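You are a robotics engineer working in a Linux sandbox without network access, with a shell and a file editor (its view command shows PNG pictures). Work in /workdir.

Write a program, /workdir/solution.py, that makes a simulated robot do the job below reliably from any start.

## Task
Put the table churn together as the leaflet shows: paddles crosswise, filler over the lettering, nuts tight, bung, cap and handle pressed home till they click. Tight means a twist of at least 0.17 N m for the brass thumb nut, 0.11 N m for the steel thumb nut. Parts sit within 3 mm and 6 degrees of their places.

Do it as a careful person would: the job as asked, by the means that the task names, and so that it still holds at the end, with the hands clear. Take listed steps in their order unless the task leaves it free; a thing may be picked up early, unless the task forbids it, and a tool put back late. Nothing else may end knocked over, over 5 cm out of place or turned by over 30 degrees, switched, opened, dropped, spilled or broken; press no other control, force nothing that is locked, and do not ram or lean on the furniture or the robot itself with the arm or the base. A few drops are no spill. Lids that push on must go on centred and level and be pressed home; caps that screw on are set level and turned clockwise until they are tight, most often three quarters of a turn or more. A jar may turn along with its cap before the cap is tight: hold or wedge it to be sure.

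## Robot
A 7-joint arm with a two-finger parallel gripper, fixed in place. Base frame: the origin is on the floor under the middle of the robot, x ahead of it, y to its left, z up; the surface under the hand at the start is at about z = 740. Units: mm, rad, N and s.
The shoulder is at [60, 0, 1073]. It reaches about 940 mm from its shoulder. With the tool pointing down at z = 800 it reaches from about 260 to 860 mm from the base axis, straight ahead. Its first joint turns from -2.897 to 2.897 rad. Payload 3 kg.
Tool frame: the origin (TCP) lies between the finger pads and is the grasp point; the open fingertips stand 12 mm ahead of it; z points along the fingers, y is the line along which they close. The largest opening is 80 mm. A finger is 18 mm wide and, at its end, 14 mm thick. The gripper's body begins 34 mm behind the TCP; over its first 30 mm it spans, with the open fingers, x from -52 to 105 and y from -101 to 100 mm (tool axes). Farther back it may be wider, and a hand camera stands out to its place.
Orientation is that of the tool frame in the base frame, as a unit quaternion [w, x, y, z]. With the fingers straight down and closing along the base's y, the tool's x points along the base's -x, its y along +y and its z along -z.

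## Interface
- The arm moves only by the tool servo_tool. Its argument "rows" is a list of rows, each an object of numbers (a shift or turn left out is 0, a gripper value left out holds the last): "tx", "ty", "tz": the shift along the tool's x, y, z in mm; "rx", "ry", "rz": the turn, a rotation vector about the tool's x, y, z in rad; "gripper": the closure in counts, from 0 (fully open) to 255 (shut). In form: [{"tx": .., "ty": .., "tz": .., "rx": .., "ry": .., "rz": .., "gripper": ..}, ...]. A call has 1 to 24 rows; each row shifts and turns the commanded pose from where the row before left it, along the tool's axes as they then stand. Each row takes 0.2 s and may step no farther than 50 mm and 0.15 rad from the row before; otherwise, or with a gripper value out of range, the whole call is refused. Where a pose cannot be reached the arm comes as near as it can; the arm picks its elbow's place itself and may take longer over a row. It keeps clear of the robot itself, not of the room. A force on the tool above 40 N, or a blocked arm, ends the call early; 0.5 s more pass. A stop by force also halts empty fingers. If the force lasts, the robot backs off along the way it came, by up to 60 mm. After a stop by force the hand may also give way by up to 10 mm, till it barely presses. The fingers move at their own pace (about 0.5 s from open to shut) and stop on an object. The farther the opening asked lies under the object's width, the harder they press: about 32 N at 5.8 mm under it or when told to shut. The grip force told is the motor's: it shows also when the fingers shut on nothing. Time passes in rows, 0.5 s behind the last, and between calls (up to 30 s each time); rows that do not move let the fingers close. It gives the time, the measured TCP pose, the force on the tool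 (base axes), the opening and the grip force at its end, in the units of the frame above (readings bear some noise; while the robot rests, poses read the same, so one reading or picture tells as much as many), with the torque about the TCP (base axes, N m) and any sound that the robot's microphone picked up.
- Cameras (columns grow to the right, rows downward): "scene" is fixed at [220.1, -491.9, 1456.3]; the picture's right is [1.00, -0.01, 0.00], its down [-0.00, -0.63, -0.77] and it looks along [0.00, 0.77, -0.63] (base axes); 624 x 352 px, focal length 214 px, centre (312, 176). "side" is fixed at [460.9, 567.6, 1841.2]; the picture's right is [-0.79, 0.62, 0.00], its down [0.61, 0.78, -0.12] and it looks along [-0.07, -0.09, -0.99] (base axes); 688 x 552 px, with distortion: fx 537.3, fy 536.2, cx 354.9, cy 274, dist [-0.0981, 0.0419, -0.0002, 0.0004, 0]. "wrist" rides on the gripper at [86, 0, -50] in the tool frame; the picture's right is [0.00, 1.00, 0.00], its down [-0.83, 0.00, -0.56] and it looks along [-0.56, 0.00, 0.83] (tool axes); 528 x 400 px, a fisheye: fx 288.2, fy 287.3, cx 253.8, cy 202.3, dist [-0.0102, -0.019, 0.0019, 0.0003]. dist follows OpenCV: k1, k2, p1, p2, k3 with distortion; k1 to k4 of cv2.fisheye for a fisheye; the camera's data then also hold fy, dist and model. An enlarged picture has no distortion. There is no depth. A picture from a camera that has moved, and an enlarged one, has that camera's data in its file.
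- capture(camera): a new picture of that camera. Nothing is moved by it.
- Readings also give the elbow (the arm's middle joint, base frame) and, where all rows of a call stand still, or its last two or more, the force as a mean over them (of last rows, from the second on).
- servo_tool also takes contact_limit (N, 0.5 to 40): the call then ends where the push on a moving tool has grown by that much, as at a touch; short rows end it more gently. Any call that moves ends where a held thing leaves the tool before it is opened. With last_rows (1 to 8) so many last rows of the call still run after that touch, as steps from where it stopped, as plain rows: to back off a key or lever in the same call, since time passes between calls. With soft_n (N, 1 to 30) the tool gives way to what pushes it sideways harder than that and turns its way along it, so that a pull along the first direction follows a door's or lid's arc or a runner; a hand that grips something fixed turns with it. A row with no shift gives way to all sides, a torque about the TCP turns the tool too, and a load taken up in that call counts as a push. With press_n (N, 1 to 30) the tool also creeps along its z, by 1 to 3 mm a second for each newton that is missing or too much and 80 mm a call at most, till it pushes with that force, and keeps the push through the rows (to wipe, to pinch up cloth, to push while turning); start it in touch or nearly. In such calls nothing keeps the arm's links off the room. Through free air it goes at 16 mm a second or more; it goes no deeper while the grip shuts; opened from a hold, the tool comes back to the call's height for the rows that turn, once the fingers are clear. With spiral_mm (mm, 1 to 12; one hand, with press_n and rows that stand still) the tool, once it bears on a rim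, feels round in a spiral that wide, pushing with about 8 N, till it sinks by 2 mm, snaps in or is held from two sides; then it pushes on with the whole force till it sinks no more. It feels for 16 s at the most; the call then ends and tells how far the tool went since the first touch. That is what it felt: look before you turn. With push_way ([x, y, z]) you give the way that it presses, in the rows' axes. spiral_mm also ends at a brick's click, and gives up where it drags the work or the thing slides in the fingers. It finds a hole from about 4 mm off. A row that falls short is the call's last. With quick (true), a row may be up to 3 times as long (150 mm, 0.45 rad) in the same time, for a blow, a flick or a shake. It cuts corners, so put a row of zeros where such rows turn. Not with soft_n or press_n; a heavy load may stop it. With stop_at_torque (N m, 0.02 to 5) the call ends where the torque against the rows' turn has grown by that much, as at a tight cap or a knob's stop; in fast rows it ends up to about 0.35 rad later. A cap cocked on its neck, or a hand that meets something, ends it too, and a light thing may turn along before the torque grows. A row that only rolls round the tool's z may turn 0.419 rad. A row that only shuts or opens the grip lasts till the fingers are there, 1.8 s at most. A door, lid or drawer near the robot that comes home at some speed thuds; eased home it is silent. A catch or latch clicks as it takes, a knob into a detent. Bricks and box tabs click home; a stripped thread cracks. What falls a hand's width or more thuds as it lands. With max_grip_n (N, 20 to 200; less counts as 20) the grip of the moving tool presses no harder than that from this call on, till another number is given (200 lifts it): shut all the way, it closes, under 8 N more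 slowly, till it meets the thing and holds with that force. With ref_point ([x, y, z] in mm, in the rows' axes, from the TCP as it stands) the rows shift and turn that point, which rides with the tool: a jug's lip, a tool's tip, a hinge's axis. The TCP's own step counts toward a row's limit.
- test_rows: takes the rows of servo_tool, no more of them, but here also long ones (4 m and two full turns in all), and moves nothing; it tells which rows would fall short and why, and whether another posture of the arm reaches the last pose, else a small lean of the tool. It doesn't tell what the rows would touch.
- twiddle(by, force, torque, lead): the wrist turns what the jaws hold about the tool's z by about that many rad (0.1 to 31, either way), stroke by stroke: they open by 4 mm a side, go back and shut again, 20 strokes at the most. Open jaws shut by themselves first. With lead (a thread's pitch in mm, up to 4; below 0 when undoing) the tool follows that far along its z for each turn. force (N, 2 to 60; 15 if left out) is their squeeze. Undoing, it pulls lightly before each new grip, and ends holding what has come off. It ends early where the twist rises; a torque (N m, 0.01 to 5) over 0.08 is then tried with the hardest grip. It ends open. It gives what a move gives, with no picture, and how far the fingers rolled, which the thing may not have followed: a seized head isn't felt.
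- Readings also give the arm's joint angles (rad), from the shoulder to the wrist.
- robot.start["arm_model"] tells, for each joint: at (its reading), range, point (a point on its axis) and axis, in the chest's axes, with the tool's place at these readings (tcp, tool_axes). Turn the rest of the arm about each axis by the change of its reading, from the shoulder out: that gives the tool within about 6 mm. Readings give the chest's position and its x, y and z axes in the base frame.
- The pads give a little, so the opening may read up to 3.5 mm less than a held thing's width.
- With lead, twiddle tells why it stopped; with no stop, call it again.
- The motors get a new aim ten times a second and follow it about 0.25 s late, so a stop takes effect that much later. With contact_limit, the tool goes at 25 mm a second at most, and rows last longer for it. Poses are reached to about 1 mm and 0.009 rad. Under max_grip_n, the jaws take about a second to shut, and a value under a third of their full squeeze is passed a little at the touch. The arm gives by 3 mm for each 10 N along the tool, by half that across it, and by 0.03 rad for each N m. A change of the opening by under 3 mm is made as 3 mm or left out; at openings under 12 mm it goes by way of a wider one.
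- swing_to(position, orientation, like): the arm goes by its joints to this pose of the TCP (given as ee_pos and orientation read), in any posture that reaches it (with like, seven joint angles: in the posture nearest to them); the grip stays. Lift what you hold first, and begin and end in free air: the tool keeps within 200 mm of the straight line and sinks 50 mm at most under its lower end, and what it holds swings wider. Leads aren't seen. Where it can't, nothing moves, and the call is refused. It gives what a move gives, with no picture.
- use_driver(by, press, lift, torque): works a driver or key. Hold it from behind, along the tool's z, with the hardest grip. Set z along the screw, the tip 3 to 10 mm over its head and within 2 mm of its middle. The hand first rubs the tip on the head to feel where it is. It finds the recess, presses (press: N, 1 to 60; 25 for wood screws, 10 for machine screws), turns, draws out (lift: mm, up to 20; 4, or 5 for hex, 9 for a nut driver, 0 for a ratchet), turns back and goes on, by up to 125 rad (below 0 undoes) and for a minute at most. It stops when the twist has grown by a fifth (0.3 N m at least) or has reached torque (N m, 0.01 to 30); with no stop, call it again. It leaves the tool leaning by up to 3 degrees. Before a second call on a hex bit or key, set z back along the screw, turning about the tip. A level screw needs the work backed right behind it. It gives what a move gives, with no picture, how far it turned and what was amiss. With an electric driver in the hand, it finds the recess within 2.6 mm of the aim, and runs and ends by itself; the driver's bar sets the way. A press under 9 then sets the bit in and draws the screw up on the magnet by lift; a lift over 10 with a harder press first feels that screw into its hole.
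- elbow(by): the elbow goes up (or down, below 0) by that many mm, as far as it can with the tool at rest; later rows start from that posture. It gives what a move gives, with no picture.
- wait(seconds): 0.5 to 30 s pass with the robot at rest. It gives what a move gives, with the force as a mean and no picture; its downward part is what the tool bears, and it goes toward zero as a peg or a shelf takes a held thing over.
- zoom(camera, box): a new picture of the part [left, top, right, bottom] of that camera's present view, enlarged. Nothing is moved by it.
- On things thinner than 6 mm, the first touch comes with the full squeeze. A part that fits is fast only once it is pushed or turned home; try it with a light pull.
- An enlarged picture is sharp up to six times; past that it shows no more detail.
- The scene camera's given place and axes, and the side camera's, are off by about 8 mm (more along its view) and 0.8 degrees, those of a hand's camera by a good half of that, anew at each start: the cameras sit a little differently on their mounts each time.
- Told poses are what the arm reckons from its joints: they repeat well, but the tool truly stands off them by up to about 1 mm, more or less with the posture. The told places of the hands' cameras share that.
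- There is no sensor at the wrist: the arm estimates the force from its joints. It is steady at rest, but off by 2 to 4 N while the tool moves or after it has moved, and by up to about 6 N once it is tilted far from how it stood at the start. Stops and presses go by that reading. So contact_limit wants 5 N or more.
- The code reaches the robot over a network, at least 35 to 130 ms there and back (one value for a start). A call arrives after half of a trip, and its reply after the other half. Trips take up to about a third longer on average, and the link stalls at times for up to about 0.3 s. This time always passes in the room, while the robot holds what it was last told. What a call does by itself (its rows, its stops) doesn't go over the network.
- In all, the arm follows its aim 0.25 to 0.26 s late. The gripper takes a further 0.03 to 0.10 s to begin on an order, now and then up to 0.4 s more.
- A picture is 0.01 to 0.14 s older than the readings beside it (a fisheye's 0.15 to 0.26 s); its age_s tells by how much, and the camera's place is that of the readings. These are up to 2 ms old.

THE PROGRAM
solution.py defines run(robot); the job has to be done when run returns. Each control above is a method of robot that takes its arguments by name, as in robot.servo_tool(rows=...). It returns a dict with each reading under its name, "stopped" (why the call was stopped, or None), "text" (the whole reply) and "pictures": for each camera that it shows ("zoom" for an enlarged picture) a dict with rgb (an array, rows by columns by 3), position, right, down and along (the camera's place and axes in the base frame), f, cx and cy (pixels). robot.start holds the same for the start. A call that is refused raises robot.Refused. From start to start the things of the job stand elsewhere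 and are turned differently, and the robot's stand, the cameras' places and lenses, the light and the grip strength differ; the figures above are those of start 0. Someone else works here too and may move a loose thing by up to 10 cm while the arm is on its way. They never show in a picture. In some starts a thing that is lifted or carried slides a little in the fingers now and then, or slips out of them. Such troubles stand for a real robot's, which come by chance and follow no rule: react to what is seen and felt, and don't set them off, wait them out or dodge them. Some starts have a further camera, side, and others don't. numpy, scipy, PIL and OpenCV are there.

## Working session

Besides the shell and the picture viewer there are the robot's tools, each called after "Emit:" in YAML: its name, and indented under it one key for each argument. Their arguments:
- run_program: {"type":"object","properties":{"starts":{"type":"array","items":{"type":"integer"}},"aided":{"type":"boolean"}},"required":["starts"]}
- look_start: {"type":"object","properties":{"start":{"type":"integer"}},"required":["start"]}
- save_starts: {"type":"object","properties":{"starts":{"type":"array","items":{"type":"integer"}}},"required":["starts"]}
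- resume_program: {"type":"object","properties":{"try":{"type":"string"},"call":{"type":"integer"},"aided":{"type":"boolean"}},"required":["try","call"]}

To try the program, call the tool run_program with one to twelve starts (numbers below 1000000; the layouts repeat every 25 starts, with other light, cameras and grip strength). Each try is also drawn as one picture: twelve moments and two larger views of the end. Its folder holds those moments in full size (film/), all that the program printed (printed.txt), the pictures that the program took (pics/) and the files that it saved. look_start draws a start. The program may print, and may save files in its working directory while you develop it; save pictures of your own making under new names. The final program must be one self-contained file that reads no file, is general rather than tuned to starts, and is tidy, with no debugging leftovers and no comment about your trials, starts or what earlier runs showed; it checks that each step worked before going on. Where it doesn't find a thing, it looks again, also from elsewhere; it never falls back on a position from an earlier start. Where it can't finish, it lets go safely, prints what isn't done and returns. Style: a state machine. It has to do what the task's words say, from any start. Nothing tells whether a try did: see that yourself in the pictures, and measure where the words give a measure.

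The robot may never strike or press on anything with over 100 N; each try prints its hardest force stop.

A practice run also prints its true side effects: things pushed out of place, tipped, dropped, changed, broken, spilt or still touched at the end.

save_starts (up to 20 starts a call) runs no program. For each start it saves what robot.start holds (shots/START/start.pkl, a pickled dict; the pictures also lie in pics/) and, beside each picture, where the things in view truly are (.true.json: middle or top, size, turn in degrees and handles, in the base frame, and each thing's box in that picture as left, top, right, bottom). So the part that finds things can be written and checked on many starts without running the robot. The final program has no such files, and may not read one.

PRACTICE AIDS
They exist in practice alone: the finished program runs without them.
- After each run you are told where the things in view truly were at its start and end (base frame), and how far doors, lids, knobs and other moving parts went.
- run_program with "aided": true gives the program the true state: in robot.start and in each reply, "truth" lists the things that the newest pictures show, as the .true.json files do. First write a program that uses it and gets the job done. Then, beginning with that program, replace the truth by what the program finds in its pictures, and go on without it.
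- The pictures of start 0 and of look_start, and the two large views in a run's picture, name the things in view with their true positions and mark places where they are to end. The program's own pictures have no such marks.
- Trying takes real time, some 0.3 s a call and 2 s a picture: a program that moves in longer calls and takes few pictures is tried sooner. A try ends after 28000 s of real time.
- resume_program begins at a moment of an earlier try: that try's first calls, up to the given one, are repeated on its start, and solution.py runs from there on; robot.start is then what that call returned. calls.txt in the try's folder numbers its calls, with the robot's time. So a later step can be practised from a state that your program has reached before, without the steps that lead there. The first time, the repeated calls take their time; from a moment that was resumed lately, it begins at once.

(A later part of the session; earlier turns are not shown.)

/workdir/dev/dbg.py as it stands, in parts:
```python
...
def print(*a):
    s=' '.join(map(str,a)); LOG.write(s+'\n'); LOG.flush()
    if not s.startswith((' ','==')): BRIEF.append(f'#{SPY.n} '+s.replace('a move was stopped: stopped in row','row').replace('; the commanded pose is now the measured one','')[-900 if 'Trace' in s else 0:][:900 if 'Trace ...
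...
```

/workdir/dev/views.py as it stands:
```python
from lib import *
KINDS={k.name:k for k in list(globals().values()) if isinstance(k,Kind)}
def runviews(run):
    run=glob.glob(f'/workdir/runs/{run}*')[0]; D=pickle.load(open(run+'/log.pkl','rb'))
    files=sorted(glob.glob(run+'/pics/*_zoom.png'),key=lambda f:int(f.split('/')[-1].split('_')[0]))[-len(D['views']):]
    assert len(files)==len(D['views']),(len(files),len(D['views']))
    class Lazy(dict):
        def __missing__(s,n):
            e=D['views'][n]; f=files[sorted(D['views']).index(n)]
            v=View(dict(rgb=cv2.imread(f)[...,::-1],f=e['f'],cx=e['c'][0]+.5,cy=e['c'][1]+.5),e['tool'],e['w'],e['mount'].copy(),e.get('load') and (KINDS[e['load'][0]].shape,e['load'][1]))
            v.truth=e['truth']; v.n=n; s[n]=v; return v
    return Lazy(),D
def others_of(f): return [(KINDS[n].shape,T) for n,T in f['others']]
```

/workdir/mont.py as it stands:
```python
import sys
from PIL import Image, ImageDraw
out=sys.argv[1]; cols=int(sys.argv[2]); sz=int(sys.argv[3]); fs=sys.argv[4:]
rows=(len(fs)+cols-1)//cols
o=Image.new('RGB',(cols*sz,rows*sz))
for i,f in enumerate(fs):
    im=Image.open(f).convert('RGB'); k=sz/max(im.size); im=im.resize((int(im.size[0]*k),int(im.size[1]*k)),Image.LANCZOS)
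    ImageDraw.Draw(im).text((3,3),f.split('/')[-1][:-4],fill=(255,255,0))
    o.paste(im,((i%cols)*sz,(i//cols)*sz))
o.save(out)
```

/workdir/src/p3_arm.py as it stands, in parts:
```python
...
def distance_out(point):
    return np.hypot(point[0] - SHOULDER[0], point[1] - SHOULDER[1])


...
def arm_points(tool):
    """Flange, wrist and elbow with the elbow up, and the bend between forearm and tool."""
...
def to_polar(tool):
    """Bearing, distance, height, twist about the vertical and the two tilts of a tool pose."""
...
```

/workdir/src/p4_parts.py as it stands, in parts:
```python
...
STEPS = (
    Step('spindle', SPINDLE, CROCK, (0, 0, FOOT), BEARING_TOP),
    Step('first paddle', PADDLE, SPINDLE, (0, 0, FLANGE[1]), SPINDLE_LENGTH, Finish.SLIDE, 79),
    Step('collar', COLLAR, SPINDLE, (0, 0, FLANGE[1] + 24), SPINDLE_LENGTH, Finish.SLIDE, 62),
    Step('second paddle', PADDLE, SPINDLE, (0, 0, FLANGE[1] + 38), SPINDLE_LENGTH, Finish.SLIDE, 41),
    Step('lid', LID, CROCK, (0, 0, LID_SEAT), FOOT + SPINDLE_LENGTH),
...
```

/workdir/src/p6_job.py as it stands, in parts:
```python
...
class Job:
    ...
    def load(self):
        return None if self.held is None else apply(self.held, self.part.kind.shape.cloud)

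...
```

```bash
cd /workdir/runs; for s in 4 5; do echo "######## $s"; grep "^[a-z]\|dropped\|^== restage\|^== shift\|out of reach" 031_start$s/log.txt | cut -c1-130 | head -50; done; python3 - <<'E'
import pickle,glob,numpy as np
for r in sorted(glob.glob('029*')+glob.glob('030*')+glob.glob('031*')):
    q=np.array([j for n,name,p,j,e,t in pickle.load(open(r+'/log.pkl','rb'))['q']][4:])
    print(r,'q2 %.2f'%q[:,1].min(),'q3 %.2f'%abs(q[:,2]).max(),(abs(q[:,2])>.9).sum(),'q5 %.2f'%abs(q[:,4]).max(),'q6 %.2f'%q[:,5].min(),(q[:,5]<.2).sum(),'q7 %.2f %.2f'%(q[:,6].min(),q[:,6].max()))
st=pickle.load(open('../shots/0/start.pkl','rb'))
print([j['range'] for j in st['arm_model']['joints']] if 'joints' in st['arm_model'] else st['arm_model'].keys())
E
```

```text
######## 4
   dropped from [310. 598. 992.] lean 0.06
spindle: DROP
first paddle: the part is not where it was seen
   dropped from [ 87. 526. 925.] lean 0.17
first paddle: DROP
== restage [collar] call 300 t=642 wall=723
   dropped from [210. 540. 934.] lean -0.14
collar: DROP
   dropped from [250. 738. 854.] lean -0.23
second paddle: DROP
   dropped from [678. 221. 913.] lean 0.10
lid: DROP
   dropped from [536. 281. 810.] lean 0.13
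first brass nut: DROP
== restage [first brass nut] call 630 t=1317 wall=1366
   dropped from [ 97. 597. 923.] lean -0.30
second brass nut: DROP
second brass nut: not found: brass nut
second brass nut: not found: brass nut
second brass nut: not found: brass nut
second brass nut: not found: brass nut
second brass nut: not found: brass nut
second brass nut: not found: brass nut
second brass nut: not found: brass nut
second brass nut: not found: brass nut
second brass nut: not found: brass nut
second brass nut: not found: brass nut
######## 5
   dropped from [384. 480. 993.] lean -0.11
spindle: DROP
== restage [spindle] call 149 t=309 wall=373
   dropped from [482. 247. 828.] lean 0.26
first paddle: DROP
   dropped from [392. 369. 934.] lean -0.06
collar: DROP
   dropped from [511. 545. 920.] lean -0.14
second paddle: DROP
== restage [lid] call 466 t=978 wall=1066
   dropped from [135. 616. 857.] lean 0.06
lid: DROP
== shift_churn [first brass nut] call 567 t=1194 wall=1277
== restage [first brass nut] call 582 t=1243 wall=1338
   dropped from [547. 502. 930.] lean 0.02
first brass nut: DROP
== restage [second brass nut] call 712 t=1537 wall=1622
   dropped from [713.  98. 845.] lean 0.31
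second brass nut: DROP
== restage [second brass nut] call 776 t=1655 wall=1723
== restage [second brass nut] call 794 t=1695 wall=1757
   dropped from [321. 463. 880.] lean -0.29
bung: DROP
== restage [bung] call 954 t=2158 wall=2288
   dropped from [245. 510. 834.] lean -0.27
pinion: DROP
== restage [pinion] call 1059 t=2361 wall=2451
pinion: the fingers closed to 19.7 mm
== restage [pinion] call 1108 t=2464 wall=2514
pinion: the fingers closed to 19.9 mm
== restage [pinion] call 1153 t=2557 wall=2578
pinion: the fingers closed to 19.5 mm
== restage [pinion] call 1199 t=2649 wall=2640
pinion: the part is not where it was seen
== restage [pinion] call 1242 t=2731 wall=2696
pinion: the fingers closed to 19.7 mm
== restage [pinion] call 1285 t=2816 wall=2753
pinion: the fingers closed to 19.7 mm
== restage [pinion] call 1332 t=2906 wall=2813
pinion: the fingers closed to 19.5 mm
== restage [pinion] call 1378 t=2996 wall=2877
pinion: the fingers closed to 20.2 mm
== restage [pinion] call 1425 t=3087 wall=2942
pinion: the fingers closed to 20.2 mm
== restage [pinion] call 1474 t=3188 wall=3012
pinion: the fingers closed to 19.7 mm
029_start10 q2 -0.31 q3 0.94 2 q5 1.67 q6 -0.11 18 q7 -3.42 1.38
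029_start17 q2 -0.20 q3 1.07 2 q5 1.67 q6 -0.16 17 q7 -3.26 1.35
029_start18 q2 -0.39 q3 1.60 13 q5 0.83 q6 -0.07 18 q7 -3.66 1.81
029_start19 q2 -0.21 q3 0.80 0 q5 0.80 q6 -0.35 10 q7 -3.47 1.78
029_start2 q2 -0.24 q3 1.00 2 q5 1.64 q6 -0.39 24 q7 -3.32 1.91
029_start8 q2 -0.00 q3 1.08 11 q5 0.88 q6 0.32 0 q7 -3.64 1.62
030_start18 q2 -0.40 q3 1.01 1 q5 1.93 q6 0.02 20 q7 -2.90 1.00
030_start20 q2 -0.42 q3 0.96 2 q5 1.64 q6 -0.01 4 q7 -2.89 1.09
030_start21 q2 -0.24 q3 1.17 5 q5 1.94 q6 0.16 6 q7 -3.49 2.09
030_start22 q2 -0.15 q3 0.93 2 q5 0.84 q6 -0.24 14 q7 -3.61 1.74
030_start23 q2 -0.35 q3 0.96 2 q5 0.92 q6 0.18 5 q7 -3.07 1.65
030_start8 q2 0.00 q3 1.11 2 q5 0.82 q6 0.16 5 q7 -3.36 1.87
031_start0 q2 -0.23 q3 1.08 11 q5 2.88 q6 -0.58 70 q7 -3.46 0.95
031_start1 q2 -1.19 q3 1.95 61 q5 1.28 q6 0.17 14 q7 -3.66 1.68
031_start11 q2 -0.38 q3 1.10 16 q5 0.89 q6 0.25 0 q7 -3.65 1.56
031_start3 q2 -0.65 q3 1.22 16 q5 1.08 q6 0.24 0 q7 -3.61 1.62
031_start4 q2 -0.56 q3 1.10 19 q5 1.93 q6 0.13 15 q7 -3.66 1.71
031_start5 q2 -0.33 q3 1.52 48 q5 1.08 q6 -0.33 122 q7 -3.64 1.77
dict_keys(['at', 'range', 'point', 'axis', 'slides', 'tcp', 'tool_axes'])
```

```bash
cd /workdir/dev; cat > t_post.py <<'E'
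from views import *
st=pickle.load(open('../shots/0/start.pkl','rb')); print(st['arm_model']['range'])
for r in sorted(glob.glob('../runs/029*')+glob.glob('../runs/030*')):
    L=pickle.load(open(r+'/log.pkl','rb')); out={}
    for n,name,p,j,e,t in L['q'][4:]:
        if abs(j[4])>1.3 or j[5]<0.1 or abs(j[2])>1.05:
            m=[m for m in L['marks'] if m['n']<n][-1]
            out.setdefault((m['state'],STEPS[min(m['step'],12)].name),[]).append((n,round(distance_out(p)),round(p[2]),[round(x,1) for x in j[1:]]))
    for k,v in out.items(): print(r[-10:],k,len(v),v[0],v[-1] if len(v)>1 else '')
# how well the model's bend tells joint 6
L=pickle.load(open('../runs/030_start22/log.pkl','rb')); Q={n:j for n,name,p,j,e,t in L['q']}
for n,v in list(L['views'].items())[::6]:
    j=Q.get(n-1) or Q.get(n-2)
    if j: print(n,round(arm_points(v['tool'])[3],2),round(to_polar(v['tool'])[3],2),round(distance_out(arm_points(v['tool'])[2])),j[1:])
E
python3 t_post.py | cut -c1-200
```

```text
[[-2.86234, 2.86234], [-1.72788, 1.72788], [-2.86234, 2.86234], [0.10472, 3.03687], [-2.86234, 2.86234], [-0.57596, 3.12414], [-3.64774, 2.07694]]
29_start10 ('restage', 'second brass nut') 7 (306, 598, 788, [0.7, 0.5, 2.2, -0.2, 0.0, -0.7]) (313, 591, 812, [0.6, 0.6, 2.2, -0.2, 0.1, -0.7])
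29_start10 ('pick', 'second brass nut') 1 (314, 591, 812, [0.6, 0.6, 2.2, -0.2, 0.1, -0.7]) 
29_start10 ('restage', 'handle') 15 (655, 577, 802, [0.6, 0.3, 2.1, 1.4, 0.5, -2.4]) (724, 581, 824, [0.7, 0.8, 2.2, 1.5, 0.1, -2.4])
29_start10 ('pick', 'handle') 2 (663, 567, 822, [0.5, 0.3, 2.2, 1.3, 0.5, -2.3]) (725, 581, 824, [0.7, 0.8, 2.2, 1.5, 0.1, -2.4])
29_start17 ('survey', 'spindle') 1 (16, 570, 1052, [0.3, -1.1, 2.0, -0.3, 1.1, -1.3]) 
29_start17 ('restage', 'lid') 7 (234, 600, 812, [0.6, 0.3, 2.1, 1.7, 0.2, -2.2]) (241, 589, 834, [0.5, 0.3, 2.2, 1.4, 0.2, -2.0])
29_start17 ('pick', 'lid') 1 (242, 589, 834, [0.5, 0.3, 2.2, 1.4, 0.2, -2.0]) 
29_start17 ('restage', 'second brass nut') 7 (341, 580, 787, [0.6, 0.2, 2.2, 0.7, -0.1, -0.9]) (348, 569, 811, [0.5, 0.2, 2.3, 0.7, -0.1, -0.9])
29_start17 ('pick', 'second brass nut') 1 (349, 569, 811, [0.5, 0.2, 2.3, 0.7, -0.1, -0.9]) 
29_start18 ('restage', 'second brass nut') 7 (321, 599, 787, [0.7, 0.4, 2.2, -0.3, 0.0, -0.4]) (328, 590, 811, [0.6, 0.5, 2.3, -0.3, 0.0, -0.4])
29_start18 ('pick', 'second brass nut') 1 (329, 591, 811, [0.6, 0.5, 2.3, -0.3, 0.0, -0.4]) 
29_start18 ('survey', 'pinion') 4 (486, 563, 1006, [-0.2, -1.5, 2.4, 0.1, 0.2, -3.7]) (490, 563, 1043, [-0.2, -1.2, 2.4, -0.0, 0.3, -3.5])
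29_start18 ('restage', 'cap') 6 (525, 481, 800, [0.4, 0.1, 2.5, 0.8, 0.0, -1.0]) (531, 484, 806, [0.4, 0.1, 2.5, 0.7, 0.1, -1.0])
29_start18 ('check', 'cap') 3 (639, 563, 1007, [0.5, 1.5, 2.4, -0.8, 0.3, -2.9]) (642, 569, 1005, [0.1, 1.2, 2.3, 0.1, 0.5, -1.9])
29_start19 ('restage', 'handle') 7 (657, 489, 800, [0.5, 0.6, 2.6, 0.7, -0.3, -0.9]) (664, 498, 824, [0.4, 0.4, 2.6, 0.2, -0.2, -0.4])
029_start2 ('restage', 'lid') 7 (229, 743, 812, [0.8, 0.2, 1.7, 1.0, 0.1, -1.3]) (236, 729, 832, [0.8, 0.3, 1.8, 1.0, 0.0, -1.3])
029_start2 ('pick', 'lid') 1 (237, 729, 832, [0.8, 0.3, 1.8, 1.0, 0.0, -1.3]) 
029_start2 ('restage', 'second brass nut') 17 (383, 572, 808, [0.6, 0.5, 2.4, -0.1, -0.3, -0.5]) (408, 566, 807, [0.5, 0.2, 2.2, 1.5, 0.3, -2.2])
029_start2 ('pick', 'second brass nut') 1 (409, 566, 807, [0.5, 0.2, 2.2, 1.5, 0.3, -2.2]) 
029_start2 ('restage', 'handle') 9 (748, 576, 844, [0.5, 0.6, 2.2, 1.4, 0.3, -2.3]) (757, 564, 822, [0.5, 0.5, 2.2, 1.5, 0.4, -2.4])
029_start2 ('pick', 'handle') 1 (758, 564, 822, [0.5, 0.5, 2.2, 1.5, 0.4, -2.4]) 
029_start8 ('survey', 'spindle') 1 (15, 572, 1052, [0.3, -1.1, 2.0, -0.3, 1.1, -1.3]) 
30_start18 ('restage', 'cap') 4 (489, 482, 780, [0.4, 0.2, 2.5, -0.0, 0.1, -0.4]) (492, 485, 785, [0.4, 0.2, 2.5, -0.0, 0.1, -0.3])
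30_start18 ('restage', 'handle') 6 (635, 497, 798, [0.4, 0.2, 2.3, 1.8, 0.2, -2.3]) (641, 506, 802, [0.4, 0.2, 2.3, 1.7, 0.2, -2.2])
30_start20 ('restage', 'handle') 10 (627, 599, 809, [0.6, 0.3, 2.1, 1.3, 0.6, -2.4]) (697, 584, 823, [0.5, 0.2, 2.2, 1.5, 0.4, -2.2])
30_start20 ('pick', 'handle') 1 (698, 584, 823, [0.5, 0.2, 2.2, 1.5, 0.4, -2.2]) 
30_start21 ('survey', 'second paddle') 1 (190, 569, 1048, [0.3, -1.1, 2.0, -0.3, 1.1, -1.3]) 
30_start21 ('restage', 'handle') 7 (669, 527, 800, [0.5, 0.1, 2.3, -1.8, 0.2, 2.1]) (676, 582, 847, [1.1, 1.2, 2.1, -0.8, 0.7, -1.0])
30_start22 ('restage', 'pinion') 7 (461, 599, 796, [0.7, 0.5, 2.3, -0.4, -0.2, -0.3]) (468, 587, 819, [0.6, 0.5, 2.3, -0.4, -0.2, -0.3])
30_start22 ('pick', 'pinion') 1 (469, 587, 819, [0.6, 0.5, 2.3, -0.4, -0.2, -0.3]) 
030_start8 ('survey', 'spindle') 1 (16, 571, 1052, [0.3, -1.1, 2.0, -0.3, 1.1, -1.3]) 
030_start8 ('survey', 'lid') 1 (291, 570, 1054, [0.3, -1.1, 2.0, -0.3, 1.1, -1.3]) 
5 1.15 1.53 125 [0.15, 0.374, 1.965, -0.632, 1.241, -1.077]
19 1.51 1.53 292 [0.895, -0.459, 0.888, -0.195, 1.47, -1.454]
33 1.3 0.88 149 [0.244, -0.483, 1.791, -0.072, 1.297, -0.836]
50 1.21 0.87 123 [0.141, -0.372, 1.972, -0.14, 1.21, -0.771]
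67 1.28 0.63 273 [0.737, -0.086, 1.126, 0.061, 1.278, -0.656]
94 0.99 0.29 166 [0.291, -0.312, 1.869, 0.11, 0.997, -0.358]
123 0.28 0.28 242 [0.581, -0.014, 2.117, 0.173, 0.29, -0.435]
158 1.31 0.26 184 [0.361, -0.346, 1.737, 0.056, 1.307, -0.295]
187 1.68 0.47 260 [0.684, -0.309, 1.257, -0.03, 1.665, -0.476]
221 0.79 1.81 162 [0.267, -0.11, 2.079, 0.038, 0.796, -1.833]
243 0.66 2.8 151 [0.225, 0.026, 2.021, -0.148, 0.672, -2.683]
274 1.75 0.23 269 [0.761, -0.461, 1.164, 0.162, 1.758, -0.337]
294 0.89 0.16 246 [0.679, -0.548, 1.642, 0.415, 0.944, -0.398]
347 0.66 0.19 152 [0.239, -0.253, 2.25, 0.099, 0.66, -0.262]
416 0.78 -0.81 101 [0.061, 0.082, 2.3, -0.007, 0.778, 0.819]
435 0.81 1.72 225 [0.531, 0.318, 1.827, -0.218, 0.826, -1.585]
462 -0.24 0.48 251 [0.7, 0.452, 2.258, -0.429, -0.209, -0.33]
495 0.92 1.71 175 [0.346, 0.464, 1.902, -0.19, 0.935, -1.587]
526 1.73 0.35 266 [0.703, 0.168, 1.196, -0.234, 1.74, -0.239]
546 0.85 -0.98 203 [0.414, -0.014, 1.874, 0.012, 0.853, 0.97]
576 0.84 -0.8 203 [0.417, -0.056, 1.887, 0.026, 0.843, 0.782]
633 1.53 3.08 324 [1.218, 0.325, 0.808, -0.271, 1.552, -2.995]
671 1.72 0.42 265 [0.693, -0.016, 1.206, -0.161, 1.719, -0.349]
```

```bash
cd /workdir/runs/031_start5; sed -n '/pinion: DROP/,/#1165/p' log.txt | grep -v "swing\|wait" | cut -c1-170 | head -40; python3 - <<'E'
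import pickle
L=pickle.load(open('log.pkl','rb'))
for n,v in L['views'].items():
    if 1050<n<1210:
        t=[t for t in v['truth'] if t['name']=='churn pinion']
        if t and n%3==0: print(n,t[0]['centre'],t[0]['tilt'],t[0]['yaw'])
E
ls | grep "pinion\|^p1[01]" | head -30
```

```text
pinion: DROP
== recover [pinion] call 1017 t=2286 wall=2406
   #1019 servo_tool  [1] p=[244.6, 509.6, 833.7] F=[-0.4, 0.5, -2.5] M=[0.11, -0.23, 0.02] w=79.6  
== survey [pinion] call 1020 t=2292 wall=2409
   #1021 servo_tool  [0] p=[245.1, 509.9, 933.9] F=[0.4, 1.1, -2.9] M=[0.13, -0.15, -0.11] w=79.6  
   fit#1054 lid 0.71 [608.46 323.98 839.48] yaw -58.6 tilt 0.0 (0.3s)
   patch#1059 A=868 [244. 595.] ('churn pinion', 1) [ 0.14  0.3  -0.32] pinion=0.55/t1.6 1.8s
== restage [pinion] call 1059 t=2361 wall=2451
   #1060 servo_tool  [136] p=[270.4, 544.7, 1040.8] F=[-0.1, 0.2, -5.2] M=[0.03, -0.19, -0.08] w=37.6  
   fit#1065 pinion 0.64 [243.8  604.07 750.22] yaw -117.4 tilt 90.2 (0.2s)
   fit#1065 pinion 0.59 [243.77 604.03 750.23] yaw -147.3 tilt 90.2 (0.1s)
   fit#1065 pinion 0.58 [243.77 604.06 750.23] yaw -87.3 tilt 90.2 (0.0s)
   #1068 servo_tool  [255] p=[243.7, 592.9, 756.3] F=[-0.9, 1.3, -3.7] M=[0.07, -0.32, 0.12] w=19.7  
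pinion: the fingers closed to 19.7 mm
== recover [pinion] call 1068 t=2383 wall=2462
   #1070 servo_tool  [136] p=[243.6, 592.9, 756.2] F=[-1.1, 1.3, -3.5] M=[0.06, -0.32, 0.12] w=37.8  
== survey [pinion] call 1071 t=2389 wall=2465
   #1072 servo_tool  [0] p=[243.4, 592.7, 856.9] F=[0.0, 0.9, -2.8] M=[0.22, -0.18, -0.1] w=80.0  
   fit#1104 lid 0.68 [607.73 325.04 839.38] yaw -58.5 tilt 0.0 (0.3s)
   patch#1108 A=996 [252. 595.] ('churn pinion', 2) [ 0.22  0.57 -0.52] pinion=0.73/t1.6 1.6s
== restage [pinion] call 1108 t=2464 wall=2514
   #1109 servo_tool  [136] p=[279.7, 545.8, 1043.4] F=[1.4, 2.8, -3.8] M=[-0.15, 0.05, -0.09] w=37.0  
   fit#1113 pinion 0.66 [250.5  603.74 750.19] yaw -61.5 tilt 90.2 (0.2s)
   fit#1113 pinion 0.60 [250.39 603.75 750.19] yaw -91.4 tilt 90.2 (0.1s)
   fit#1113 pinion 0.62 [250.38 603.77 750.18] yaw -31.4 tilt 90.2 (0.0s)
   #1116 servo_tool  [255] p=[250.2, 592.3, 757.8] F=[0.7, 0.7, -3.0] M=[0.05, -0.26, 0.02] w=19.9  
pinion: the fingers closed to 19.9 mm
== recover [pinion] call 1116 t=2484 wall=2526
   #1118 servo_tool  [136] p=[250.2, 592.3, 757.9] F=[0.8, 0.8, -2.9] M=[0.05, -0.26, 0.02] w=37.0  
== survey [pinion] call 1119 t=2491 wall=2530
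   #1120 servo_tool  [0] p=[250.4, 591.4, 857.5] F=[-0.8, -0.4, -2.4] M=[0.23, -0.39, 0.06] w=80.0  
   fit#1149 lid 0.74 [607.88 325.04 839.6 ] yaw -58.5 tilt 0.0 (0.3s)
   patch#1153 A=900 [257. 594.] ('churn pinion', 1) [ 0.15  0.3  -0.45] pinion=0.55/t1.6 1.6s
== restage [pinion] call 1153 t=2557 wall=2578
   #1154 servo_tool  [136] p=[281.7, 542.9, 1042.4] F=[0.5, 0.7, -3.3] M=[0.08, -0.03, -0.02] w=37.0  
   fit#1158 pinion 0.64 [256.31 603.37 750.05] yaw -92.1 tilt 90.3 (0.2s)
   fit#1158 pinion 0.61 [256.3  603.39 750.03] yaw -122.1 tilt 90.2 (0.1s)
   fit#1158 pinion 0.61 [256.29 603.37 750.05] yaw -62.1 tilt 90.3 (0.0s)
   #1161 servo_tool  [255] p=[256.6, 591.5, 756.7] F=[0.6, 1.8, -2.7] M=[0.14, -0.3, 0.08] w=19.5  
pinion: the fingers closed to 19.5 mm
1059 [244.0, 594.0, 751.0] 90 -1.0
1065 [244.0, 594.0, 751.0] 90 -1.0
1080 [250.0, 594.0, 751.0] 90 -1.0
1083 [250.0, 594.0, 751.0] 90 -1.0
1086 [250.0, 594.0, 751.0] 90 -1.0
1089 [250.0, 594.0, 751.0] 90 -1.0
1095 [250.0, 594.0, 751.0] 90 -1.0
1104 [250.0, 594.0, 751.0] 90 -1.0
1113 [250.0, 594.0, 751.0] 90 -1.0
1125 [256.0, 594.0, 751.0] 90 -1.0
1131 [256.0, 594.0, 751.0] 90 -1.0
1137 [256.0, 594.0, 751.0] 90 -1.0
1143 [256.0, 594.0, 751.0] 90 -1.0
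1149 [256.0, 594.0, 751.0] 90 -1.0
1158 [256.0, 594.0, 751.0] 90 -1.0
1173 [259.0, 594.0, 751.0] 90 -1.0
1176 [259.0, 594.0, 751.0] 90 -1.0
1179 [259.0, 594.0, 751.0] 90 -1.0
1182 [259.0, 594.0, 751.0] 90 -1.0
1188 [259.0, 594.0, 751.0] 90 -1.0
f1010_pinion.jpg
f1065_pinion.jpg
f1113_pinion.jpg
f1158_pinion.jpg
f1204_pinion.jpg
f1247_pinion.jpg
f1290_pinion.jpg
f1337_pinion.jpg
f1383_pinion.jpg
f1431_pinion.jpg
f1479_pinion.jpg
p1059.jpg
p1108.jpg
p1153.jpg
p1199.jpg
```

```bash
cd /workdir/runs/031_start5; python3 ../../mont.py /workdir/pics/m.png 3 420 f1065_pinion.jpg f1113_pinion.jpg f1158_pinion.jpg p1059.jpg p1108.jpg f1204_pinion.jpg; python3 - <<'E'
import pickle,numpy as np
L=pickle.load(open('log.pkl','rb'))
for n in (1065,1113): print(L['views'][n]['tool'].round(2))
E
```

```text
[[-1.000e-02 -1.000e+00  1.000e-02  2.444e+02]
 [-8.900e-01  1.000e-02  4.600e-01  5.807e+02]
 [-4.600e-01 -0.000e+00 -8.900e-01  8.003e+02]
 [ 0.000e+00  0.000e+00  0.000e+00  1.000e+00]]
[[-1.000e-02 -1.000e+00  1.000e-02  2.496e+02]
 [-8.900e-01  2.000e-02  4.600e-01  5.818e+02]
 [-4.600e-01 -0.000e+00 -8.900e-01  8.000e+02]
 [ 0.000e+00  0.000e+00  0.000e+00  1.000e+00]]
```

View /workdir/pics/m.png

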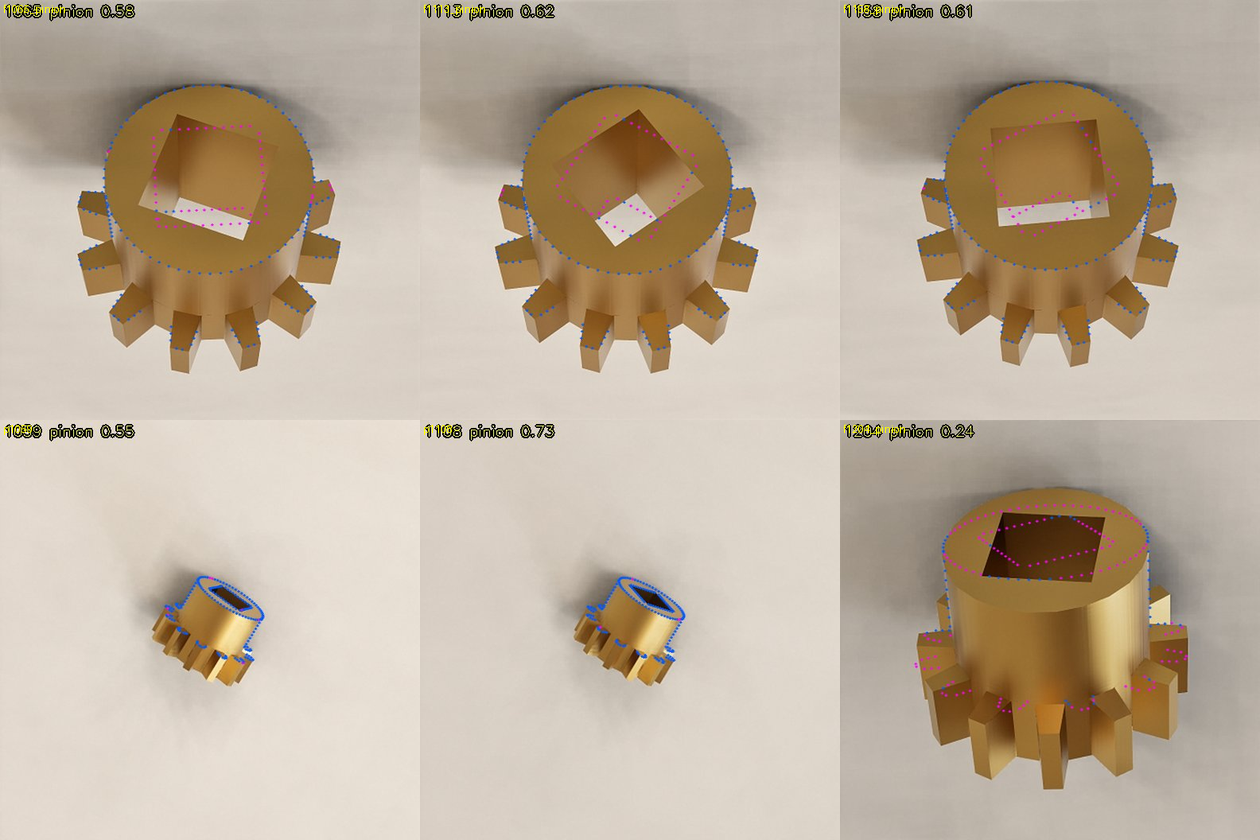

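```bash
cd /workdir/runs; sed -n '/spindle: DROP/,/#530/p' 031_start3/log.txt | grep -v "swing\|wait\|servo_tool  \[" | cut -c1-170 | head -70; cat ../dev/real.py
```

```text
spindle: DROP
== recover [spindle] call 121 t=231 wall=275
== survey [spindle] call 124 t=235 wall=278
   fit#161 crock 0.75 [478.4  274.61 740.56] yaw 2.8 tilt 0.0 (0.3s)
   fit#165 spindle holder 0.47 [403.87 567.93 740.86] yaw 50.7 tilt 0.0 (0.2s)
   fit#165 spindle 0.16 [404.27 568.17 744.44] yaw 65.5 tilt 6.0 (2.4s)
   fit#165 spindle 0.17 [405.27 568.56 745.04] yaw 52.5 tilt 11.1 (6.0s)
   fit#170 spindle 0.20 [478.21 273.49 748.13] yaw 3.9 tilt 5.2 (3.0s)
   fit#170 spindle 0.20 [477.8  275.13 747.88] yaw 5.2 tilt 9.0 (7.2s)
   patch#177 A=3932 [547. 618.] ('spindle cap', 143) [ 0.   -0.01 -0.01] spindle=0.26/t1.6 2.1s
   patch#179 A=3732 [572. 708.] ('churn paddle', 186) [ 0.08  0.02 -1.09] spindle=0.35/t1.6 1.9s
   patch#181 A=3956 [653. 632.] ('brass thumb nut', 197) [ 0.02  0.02 -0.14] spindle=0.45/t1.6 2.0s
   patch#183 A=1792 [581. 586.] ('spindle cap', 137) [ 0.01 -0.   -0.05] spindle=0.42/t1.6 1.5s
   patch#185 A=940 [583. 643.] ('spindle cap', 183) [ 0.26  0.07 -0.39] spindle=0.16/t1.6 1.6s
   patch#188 A=1980 [516. 648.] ('spindle holder', 136) [ 0.01  0.03 -0.19] spindle=0.33/t1.6 1.6s
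   patch#191 A=3656 [572. 708.] ('churn paddle', 186) [ 0.09 -0.   -0.65] spindle=0.41/t1.6 1.9s
== shift_churn [spindle] call 191 t=373 wall=436
   fit#196 crock 0.75 [478.75 274.85 740.69] yaw 2.7 tilt 0.0 (0.2s)
spindle: there is no way to take the part and mount it
== recover [spindle] call 196 t=382 wall=449
== survey [spindle] call 199 t=391 wall=455
   fit#230 crock 0.76 [478.64 274.69 740.73] yaw 2.7 tilt 0.0 (0.2s)
   fit#232 spindle holder 0.57 [404.85 567.18 741.25] yaw 50.5 tilt 0.0 (0.2s)
   fit#232 spindle 0.17 [405.13 566.82 744.05] yaw 52.2 tilt 1.4 (2.0s)
   fit#232 spindle 0.16 [403.76 568.2  744.2 ] yaw 49.9 tilt 0.1 (5.2s)
   fit#239 spindle 0.17 [478.23 274.68 747.88] yaw 64.0 tilt 5.4 (2.6s)
   fit#239 spindle 0.22 [476.28 274.94 748.02] yaw 5.0 tilt 13.1 (6.5s)
   patch#244 A=8156 [792. 433.] ('brass thumb nut', 133) [ 0.01 -0.01 -0.02] spindle=0.43/t1.6 4.1s
   patch#247 A=1324 [500. 664.] ('churn paddle', 130) [ 0.    0.01 -0.03] spindle=0.30/t1.7 1.3s
spindle: not found: spindle
== recover [spindle] call 247 t=497 wall=571
== survey [spindle] call 250 t=503 wall=575
   fit#283 crock 0.74 [478.8  274.55 740.71] yaw 2.8 tilt 0.0 (0.2s)
   fit#286 spindle holder 0.56 [404.32 566.9  741.12] yaw 50.7 tilt 0.0 (0.2s)
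   fit#286 spindle 0.16 [403.09 565.5  744.94] yaw 126.0 tilt 2.8 (2.1s)
   fit#286 spindle 0.16 [404.6  565.9  743.99] yaw 46.4 tilt 6.9 (5.1s)
   fit#291 spindle 0.17 [479.7  274.19 747.68] yaw 4.6 tilt 4.7 (2.7s)
   fit#291 spindle 0.20 [478.75 275.29 747.97] yaw 36.4 tilt 8.0 (6.6s)
   patch#296 A=1012 [306. 537.] ('churn spindle', 24) [-0. -0. -0.] spindle=0.49/t1.6 1.4s
   patch#299 A=896 [787. 400.] ('brass thumb nut', 133) [ 0.01  0.02 -0.05] spindle=0.40/t1.6 1.4s
   patch#302 A=2556 [508. 671.] ('churn paddle', 135) [ 0.01  0.02 -0.05] spindle=0.26/t1.6 1.4s
   patch#305 A=864 [306. 536.] ('churn spindle', 25) [-0.   -0.    0.01] spindle=0.47/t1.6 1.4s
== restage [spindle] call 305 t=630 wall=703
   fit#310 spindle 0.45 [272.73 475.2  749.35] yaw 58.7 tilt 90.3 (0.2s)
   fit#319 spindle 0.67 [ 52.25 653.78 775.23] yaw -164.8 tilt 88.9 (0.1s)
   held True [-120.3    -0.23   -9.95] yaw -0.2 tilt 88.5 rot [-0.001 -0.031 -0.001] moved [ 0.22 -0.09  5.22]
   #321 servo_tool {'contact_limit': 5}  p=[-65.2, 623.4, 755.4] F=[-1.6, 0.2, 0.4] M=[0.0, -0.01, 0.09] w=9.4  stopped in row 11: TOUCH
== pick [spindle] call 325 t=674 wall=747
   fit#329 spindle 0.37 [ 46.37 652.76 750.42] yaw -167.2 tilt 90.9 (0.1s)
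spindle: the part is not where it was seen
== recover [spindle] call 329 t=680 wall=753
== survey [spindle] call 332 t=687 wall=757
   fit#368 crock 0.75 [479.14 274.57 740.87] yaw 2.7 tilt 0.0 (0.2s)
   fit#372 spindle holder 0.55 [404.66 566.73 741.35] yaw 50.6 tilt 0.0 (0.2s)
   fit#372 spindle 0.16 [404.18 565.56 744.51] yaw 66.7 tilt 3.3 (2.3s)
   fit#372 spindle 0.17 [405.1  566.19 744.27] yaw 79.1 tilt 7.2 (5.6s)
   fit#381 spindle 0.20 [480.19 274.29 747.14] yaw 32.8 tilt 4.7 (2.9s)
   fit#381 spindle 0.22 [478.39 272.15 748.32] yaw 0.3 tilt 13.0 (7.1s)
   patch#389 A=1884 [580. 586.] ('spindle cap', 137) [ 0.01 -0.01  0.08] spindle=0.46/t1.6 1.5s
   patch#391 A=2044 [516. 647.] ('spindle holder', 136) [ 0.01  0.03 -0.05] spindle=0.32/t1.6 1.5s
   patch#394 A=3740 [572. 708.] ('churn paddle', 186) [-0.02  0.1  -0.51] spindle=0.32/t1.6 1.9s
   patch#397 A=852 [ -1. 640.] ('churn spindle', 40) [-0.   -0.01  0.1 ] spindle=0.34/t1.5 1.5s
   patch#400 A=3972 [653. 632.] ('brass thumb nut', 197) [ 0.02  0.01 -0.08] spindle=0.35/t1.6 2.0s
   patch#402 A=1808 [580. 586.] ('spindle cap', 137) [ 0.01 -0.    0.11] spindle=0.44/t1.6 1.6s
   patch#404 A=900 [582. 644.] ('spindle cap', 183) [ 0.12  0.01 -0.26] spindle=0.25/t1.6 1.5s
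   patch#407 A=3688 [572. 708.] ('churn paddle', 186) [-0.17  0.27 -0.64] spindle=0.24/t1.6 1.9s
   patch#409 A=1904 [516. 648.] ('spindle holder', 137) [ 0.01  0.04 -0.05] spindle=0.31/t1.6 1.5s
== shift_churn [spindle] call 409 t=871 wall=941
   fit#413 crock 0.73 [478.35 274.83 740.66] yaw 2.8 tilt 0.0 (0.2s)
spindle: there is no way to take the part and mount it
from lib import *
import zlib
KINDS={k.name:k for k in list(globals().values()) if isinstance(k,Kind)}
def load(run,step=0,state='next_step',k=0):
    run=glob.glob(f'/workdir/runs/{run}*')[0]
    m=[m for m in pickle.load(open(run+'/log.pkl','rb'))['marks'] if (m['step'],m['state'])==(step,state)][k]; st=pickle.loads(m['blob'])
    J=Job.__new__(Job); J.__dict__.update(st['d']); J.things=[Thing(KINDS[n],np.array(f),m) for n,f,m in st['things']]; J.part=None if st['part'] is None else J.things[st['part']]
    arm=J.arm=Arm.__new__(Arm); arm.mount=np.array(st['mount']); arm.tool=np.array(st['tool']); arm.opening=st['opening']
    J.table=TableMap.__new__(TableMap); J.table.covered=np.frombuffer(zlib.decompress(st['d']['tablez']),np.uint8).reshape(1100,1100).copy(); J.scenery=J.table.scenery(); return J
def dry(J):
    out=[]; ln=lambda t:np.degrees(np.arcsin(-t[2,0])).round()
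    for J.index,step in enumerate(STEPS):
        J.moves=0
        for k in range(6):
            t=time.time(); st=J.find(); p=J.part
            if st is State.PICK: break
            if st is State.SHIFT_CHURN:
                try: g,s=J.plan_shift()
                except Trouble: out.append(f'FAIL {step.name} r={distance_out(p.place):.0f}'); break
                carry(J.churn(),pose(s)); out.append(f'SHIFT {step.name} {np.linalg.norm(s):.0f} {time.time()-t:.0f}s'); continue
            g,F=J.grasp,J.landing; tool=F@inverse(p.frame)@g.tool
            out.append(f'{step.name} r={distance_out(p.place):.0f} w{g.width:.0f} {ln(g.tool):.0f}>{ln(tool):.0f} t{tilt_of(F):.1f}')
            p.frame=settled(p.kind,F)
        p.frame=J.seats()[0]; p.mounted=True
        if step.torque:
            for n in J.fellows():
                try:
                    if len(J.stroke(n))<9: out.append(f'stroke {step.name} {len(J.stroke(n))}')
                except Trouble: out.append(f'FAIL stroke {step.name}')
    return out
def picture(J):
    im=np.dstack([255-120*J.table.covered]*3).astype(np.uint8); M=J.table
    for p in J.scenery: cv2.circle(im,tuple(np.int32(M.cells(p))),1,(int(p[2]-740)%256,0,0),-1)
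    for t in J.things:
        for c in np.int32(M.cells(t.cloud)): im[c[1],c[0]]=(0,0,255)
    return im[::-1][:750,400:].copy()
if __name__=='__main__':
    ims=[]
    for r in sys.argv[1:]: J=load(r); ims.append(picture(J)); print(r,dry(J),flush=True)
    save('../pics/m.png',ims,min(len(ims),3))
```

```bash
cd /workdir/runs; sed -n '/spindle: DROP/,/#320/p' 031_start11/log.txt | grep -v "swing\|wait\|servo_tool  \[" | cut -c1-170 | head -50;  sed -n '/spindle: DROP/,/first paddle/p' 031_start5/log.txt | grep -v "swing\|wait\|servo_tool  \[" | cut -c1-170 | head -40; sed -n '/spindle: DROP/,/first paddle/p' 031_start4/log.txt | grep -v "swing\|wait\|servo_tool  \[" | cut -c1-170 | head -40
```

```text
spindle: DROP
== recover [spindle] call 89 t=181 wall=220
== survey [spindle] call 92 t=185 wall=224
   fit#123 crock 0.73 [538.5  425.84 740.61] yaw -96.4 tilt 0.0 (0.2s)
   patch#126 A=144 [595. 476.] ('churn crock', 76) [ 0.03  0.05 -0.38] cap=0.32/t1.6 0.4s
   patch#129 A=1592 [347. 598.] ('churn spindle', 9) [ 0.28  0.3  -0.62] cap=0.37/t1.5 0.4s
   patch#132 A=148 [305. 590.] ('churn spindle', 40) [ 0.   0.  -0.1] cap=0.15/t1.6 0.4s
   fit#135 spindle holder 0.47 [415.84 550.98 740.94] yaw 29.9 tilt 0.0 (0.2s)
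   fit#135 spindle 0.16 [415.09 551.46 744.2 ] yaw 59.0 tilt 5.7 (3.7s)
   fit#135 spindle 0.17 [415.68 554.49 744.75] yaw 60.8 tilt 10.8 (8.9s)
   fit#140 spindle 0.18 [539.26 424.87 747.96] yaw -37.7 tilt 5.4 (3.4s)
   fit#140 spindle 0.17 [539.54 426.02 748.45] yaw -96.4 tilt 8.6 (8.4s)
   patch#145 A=1536 [346. 599.] ('churn spindle', 10) [ 0.04  0.09 -0.29] spindle=0.37/t1.6 1.5s
   patch#148 A=1520 [753. 498.] ('churn lid', 192) [ 0.02  0.03 -0.07] spindle=0.35/t1.6 1.5s
   patch#150 A=1228 [482. 778.] ('churn pinion', 119) [ 0.01  0.   -0.01] spindle=0.26/t1.6 1.5s
   patch#153 A=1000 [360. 590.] ('churn spindle', 15) [ 0.04  0.04 -0.37] spindle=0.32/t1.6 1.6s
spindle: not found: spindle
== recover [spindle] call 153 t=320 wall=389
== survey [spindle] call 156 t=326 wall=393
   fit#185 crock 0.73 [538.21 426.05 740.7 ] yaw -96.4 tilt 0.0 (0.2s)
   fit#188 spindle holder 0.55 [415.86 551.02 740.79] yaw 29.8 tilt 0.0 (0.2s)
   fit#188 spindle 0.18 [415.66 550.94 744.31] yaw 58.2 tilt 3.9 (3.1s)
   fit#188 spindle 0.21 [416.27 550.09 744.71] yaw 60.7 tilt 9.5 (7.9s)
   fit#193 spindle 0.14 [537.52 425.28 748.14] yaw -34.6 tilt 4.6 (3.2s)
   fit#193 spindle 0.18 [537.8  426.57 748.26] yaw -20.8 tilt 11.4 (7.4s)
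   patch#198 A=660 [364. 592.] ('churn spindle', 19) [ 0.32  0.34 -0.98] spindle=0.25/t1.5 1.4s
   patch#201 A=976 [480. 787.] ('churn pinion', 128) [ 0.03  0.04 -0.15] spindle=0.25/t1.6 1.4s
spindle: not found: spindle
== recover [spindle] call 201 t=429 wall=512
== survey [spindle] call 204 t=435 wall=517
   fit#236 crock 0.75 [538.35 426.   740.67] yaw -96.3 tilt 0.0 (0.2s)
   fit#240 spindle holder 0.55 [415.71 550.97 740.82] yaw 29.8 tilt 0.0 (0.2s)
   fit#240 spindle 0.14 [414.09 550.03 744.25] yaw 88.7 tilt 2.6 (3.0s)
   fit#240 spindle 0.23 [413.22 551.06 744.72] yaw 58.4 tilt 11.7 (7.9s)
   fit#245 spindle 0.15 [539.37 425.03 747.85] yaw -75.1 tilt 4.6 (3.0s)
   fit#245 spindle 0.19 [537.88 426.1  748.38] yaw -63.6 tilt 10.9 (7.4s)
   patch#251 A=1068 [756. 493.] ('churn lid', 187) [ 0.01  0.   -0.13] spindle=0.36/t1.6 1.4s
   patch#253 A=1064 [479. 778.] ('churn pinion', 119) [-0.    0.01 -0.04] spindle=0.24/t1.6 1.3s
spindle: not found: spindle
== recover [spindle] call 253 t=553 wall=640
== survey [spindle] call 256 t=559 wall=644
   fit#288 crock 0.70 [538.33 426.   740.57] yaw -96.3 tilt 0.0 (0.2s)
   fit#292 spindle holder 0.49 [416.05 550.87 741.15] yaw 29.8 tilt 0.0 (0.2s)
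   fit#292 spindle 0.14 [413.98 549.82 744.37] yaw 45.6 tilt 5.3 (3.1s)
   fit#292 spindle 0.15 [413.08 547.52 744.68] yaw 104.9 tilt 13.2 (7.8s)
   fit#301 spindle 0.15 [537.05 427.03 748.47] yaw -52.3 tilt 1.3 (3.1s)
   fit#301 spindle 0.18 [537.53 425.66 748.23] yaw -99.3 tilt 12.0 (7.2s)
   patch#309 A=1464 [345. 599.] ('churn spindle', 10) [ 0.05  0.05 -0.28] spindle=0.39/t1.6 1.6s
   patch#312 A=1368 [754. 497.] ('churn lid', 190) [ 0.    0.01 -0.06] spindle=0.35/t1.6 1.6s
   patch#315 A=2624 [492. 781.] ('churn pinion', 122) [ 0.01  0.01 -0.11] spindle=0.28/t1.6 1.5s
spindle: DROP
== recover [spindle] call 87 t=181 wall=222
== survey [spindle] call 90 t=185 wall=225
   fit#123 crock 0.79 [630.35 350.4  740.28] yaw -56.8 tilt 0.0 (0.3s)
   fit#129 spindle holder 0.63 [390.76 486.17 740.35] yaw 45.2 tilt 0.0 (0.2s)
   fit#129 spindle 0.07 [390.77 486.05 744.59] yaw 75.5 tilt 5.7 (2.2s)
   fit#129 spindle 0.10 [390.35 488.23 744.18] yaw 74.4 tilt 9.5 (5.7s)
   fit#136 spindle 0.15 [631.52 348.61 747.85] yaw -33.5 tilt 3.6 (3.1s)
   fit#136 spindle 0.14 [630.87 351.09 747.94] yaw -41.0 tilt 12.3 (7.9s)
   patch#142 A=1892 [371. 407.] ('churn spindle', 18) [ 0.08  0.08 -0.44] spindle=0.54/t1.6 1.6s
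   patch#145 A=1120 [638. 601.] ('churn paddle', 138) [-0.    0.01  0.03] spindle=0.24/t1.6 1.6s
   patch#149 A=1316 [369. 405.] ('churn spindle', 15) [ 0.08  0.08 -0.38] spindle=0.73/t1.6 1.6s
== restage [spindle] call 149 t=309 wall=373
   fit#155 spindle 0.76 [411.9  447.48 749.94] yaw -134.8 tilt 92.1 (0.2s)
   fit#164 spindle 0.82 [ 32.58 626.58 779.96] yaw -22.1 tilt 91.1 (0.1s)
   held True [119.79   0.21  -3.86] yaw -179.7 tilt 92.1 rot [ 0.003 -0.002 -0.002] moved [ 0.04  0.07 -0.42]
   #166 servo_tool {'contact_limit': 5}  p=[143.4, 581.7, 753.8] F=[-0.2, 1.1, 0.9] M=[-0.17, -0.17, 0.31] w=9.4  stopped in row 14: TOUCH
== pick [spindle] call 170 t=355 wall=421
   fit#175 spindle 0.76 [ 31.68 627.66 749.74] yaw -24.6 tilt 92.1 (0.1s)
== mount [spindle] call 179 t=374 wall=440
   fit#185 spindle 0.74 [648.2  326.25 879.25] yaw 32.9 tilt 0.2 (0.1s)
   held True [ -63.22    0.17 -105.33] yaw -2.4 tilt 37.3 rot [ 0.004 -0.001  0.005] moved [-0.07 -0.21  0.16]
   fit#183 crock 0.74 [630.29 350.61 739.31] yaw -56.7 tilt 0.0 (0.2s)
   #191 servo_tool {'contact_limit': 7}  p=[619.3, 342.9, 869.7] F=[0.7, -0.4, -0.6] M=[0.25, -0.03, 0.21] w=9.4  stopped in row 22: TOUCH
   proud [0.1 0.  0.3]
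== secure [spindle] call 193 t=402 wall=480
== check [spindle] call 193 t=402 wall=480
   fit#196 crock 0.69 [630.12 350.25 740.13] yaw -56.8 tilt 0.0 (0.2s)
   fit#199 spindle 0.73 [629.81 349.77 747.77] yaw 35.8 tilt 0.1 (2.9s)
   check spindle [0. 0. 0.] yaw 0.0 tilt 0.0
== pick [first paddle] call 201 t=416 wall=496
spindle: DROP
== recover [spindle] call 89 t=187 wall=233
== survey [spindle] call 92 t=191 wall=237
   fit#122 crock 0.76 [382.18 420.37 740.22] yaw -41.2 tilt 0.0 (0.2s)
   fit#125 spindle holder 0.62 [317.58 601.25 740.82] yaw 20.0 tilt 0.0 (0.2s)
   fit#125 spindle 0.13 [315.87 601.17 744.21] yaw 35.7 tilt 4.8 (2.8s)
   fit#125 spindle 0.13 [318.17 599.08 744.85] yaw 34.8 tilt 11.8 (7.0s)
   fit#130 spindle 0.18 [383.31 420.23 747.94] yaw -26.5 tilt 5.6 (3.2s)
   fit#130 spindle 0.18 [383.05 420.51 748.36] yaw -27.8 tilt 10.7 (7.6s)
   patch#135 A=2676 [204. 624.] ('churn spindle', 6) [ 0.02  0.03 -0.46] spindle=0.58/t1.6 1.6s
   patch#138 A=1336 [718. 479.] ('churn pinion', 150) [ 0.    0.01 -0.02] spindle=0.39/t1.6 1.5s
   patch#140 A=984 [417. 740.] ('spindle cap', 90) [ 0.01  0.02 -0.03] spindle=0.26/t1.7 1.5s
   patch#143 A=2508 [203. 625.] ('churn spindle', 5) [ 0.02  0.01 -0.49] spindle=0.55/t1.6 1.5s
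== pick [spindle] call 143 t=308 wall=383
   fit#148 spindle 0.62 [261.32 584.25 749.95] yaw 147.4 tilt 92.3 (0.2s)
== mount [spindle] call 152 t=330 wall=401
   fit#157 spindle 0.70 [404.24 400.28 878.97] yaw -131.2 tilt 0.6 (0.1s)
   held True [-80.43   1.11 -91.82] yaw 1.4 tilt 46.7 rot [-0.007  0.005  0.005] moved [ 0.19  0.11 -0.29]
   fit#155 crock 0.65 [382.33 420.25 740.06] yaw -41.1 tilt 0.1 (0.2s)
   #163 servo_tool {'contact_limit': 7}  p=[390.4, 429.0, 869.8] F=[1.6, -0.5, 0.3] M=[0.09, 0.17, -0.12] w=9.5  stopped in row 22: TOUCH
   proud [0.2 0.1 0.2]
== secure [spindle] call 165 t=357 wall=442
== check [spindle] call 165 t=357 wall=442
   fit#168 crock 0.76 [382.1  420.29 740.29] yaw -41.2 tilt 0.0 (0.2s)
   fit#173 spindle 0.68 [383.08 420.68 747.87] yaw -131.8 tilt 4.1 (3.1s)
   check spindle [0. 0. 0.] yaw 0.0 tilt 0.0
== pick [first paddle] call 175 t=381 wall=467
```

```bash
cd /workdir/runs; python3 ../mont.py /workdir/pics/m.png 4 400 031_start1/p0235.jpg 031_start1/f0340_spindle.jpg 031_start1/f0358_spindle.jpg 031_start1/f0368_spindle.jpg 031_start3/p0296.jpg 031_start3/f0310_spindle.jpg 031_start3/f0329_spindle.jpg 031_start3/p0181.jpg  031_start11/p0145.jpg 031_start3/map0191.png 031_start5/f0155_spindle.jpg 031_start3/p0397.jpg; sed -n 135,150p ../src/p1_shapes.py
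```

```text
        for y in (-8.6, 8.6):
            shape.line((side * 87.4, y, 75), (side * 87.4, y, 97))
    return shape


def spindle_shape():
    shape = Shape(3, Round(4, (0, FLANGE[0])), Round(9.5, FLANGE), Block((-5, 5), (-5, 5), (21, 136)),
                  Block((-3, 3), (-3, 3), (135.5, 140)), Round(3, (139.5, 150.8)), Round(1.8, (150, SPINDLE_LENGTH)))
    corners = ((1, 1), (-1, 1), (-1, -1), (1, -1))
    for a, b in corners:
        shape.line((5 * a, 5 * b, 22), (5 * a, 5 * b, 136))
    shape.pitch = 1.2
    for a, b in corners:
        shape.line((5 * a, 5 * b, 136), (3 * a, 3 * b, 140))
    shape.square(3, 140)
    shape.ring(9.5, FLANGE[1])
```

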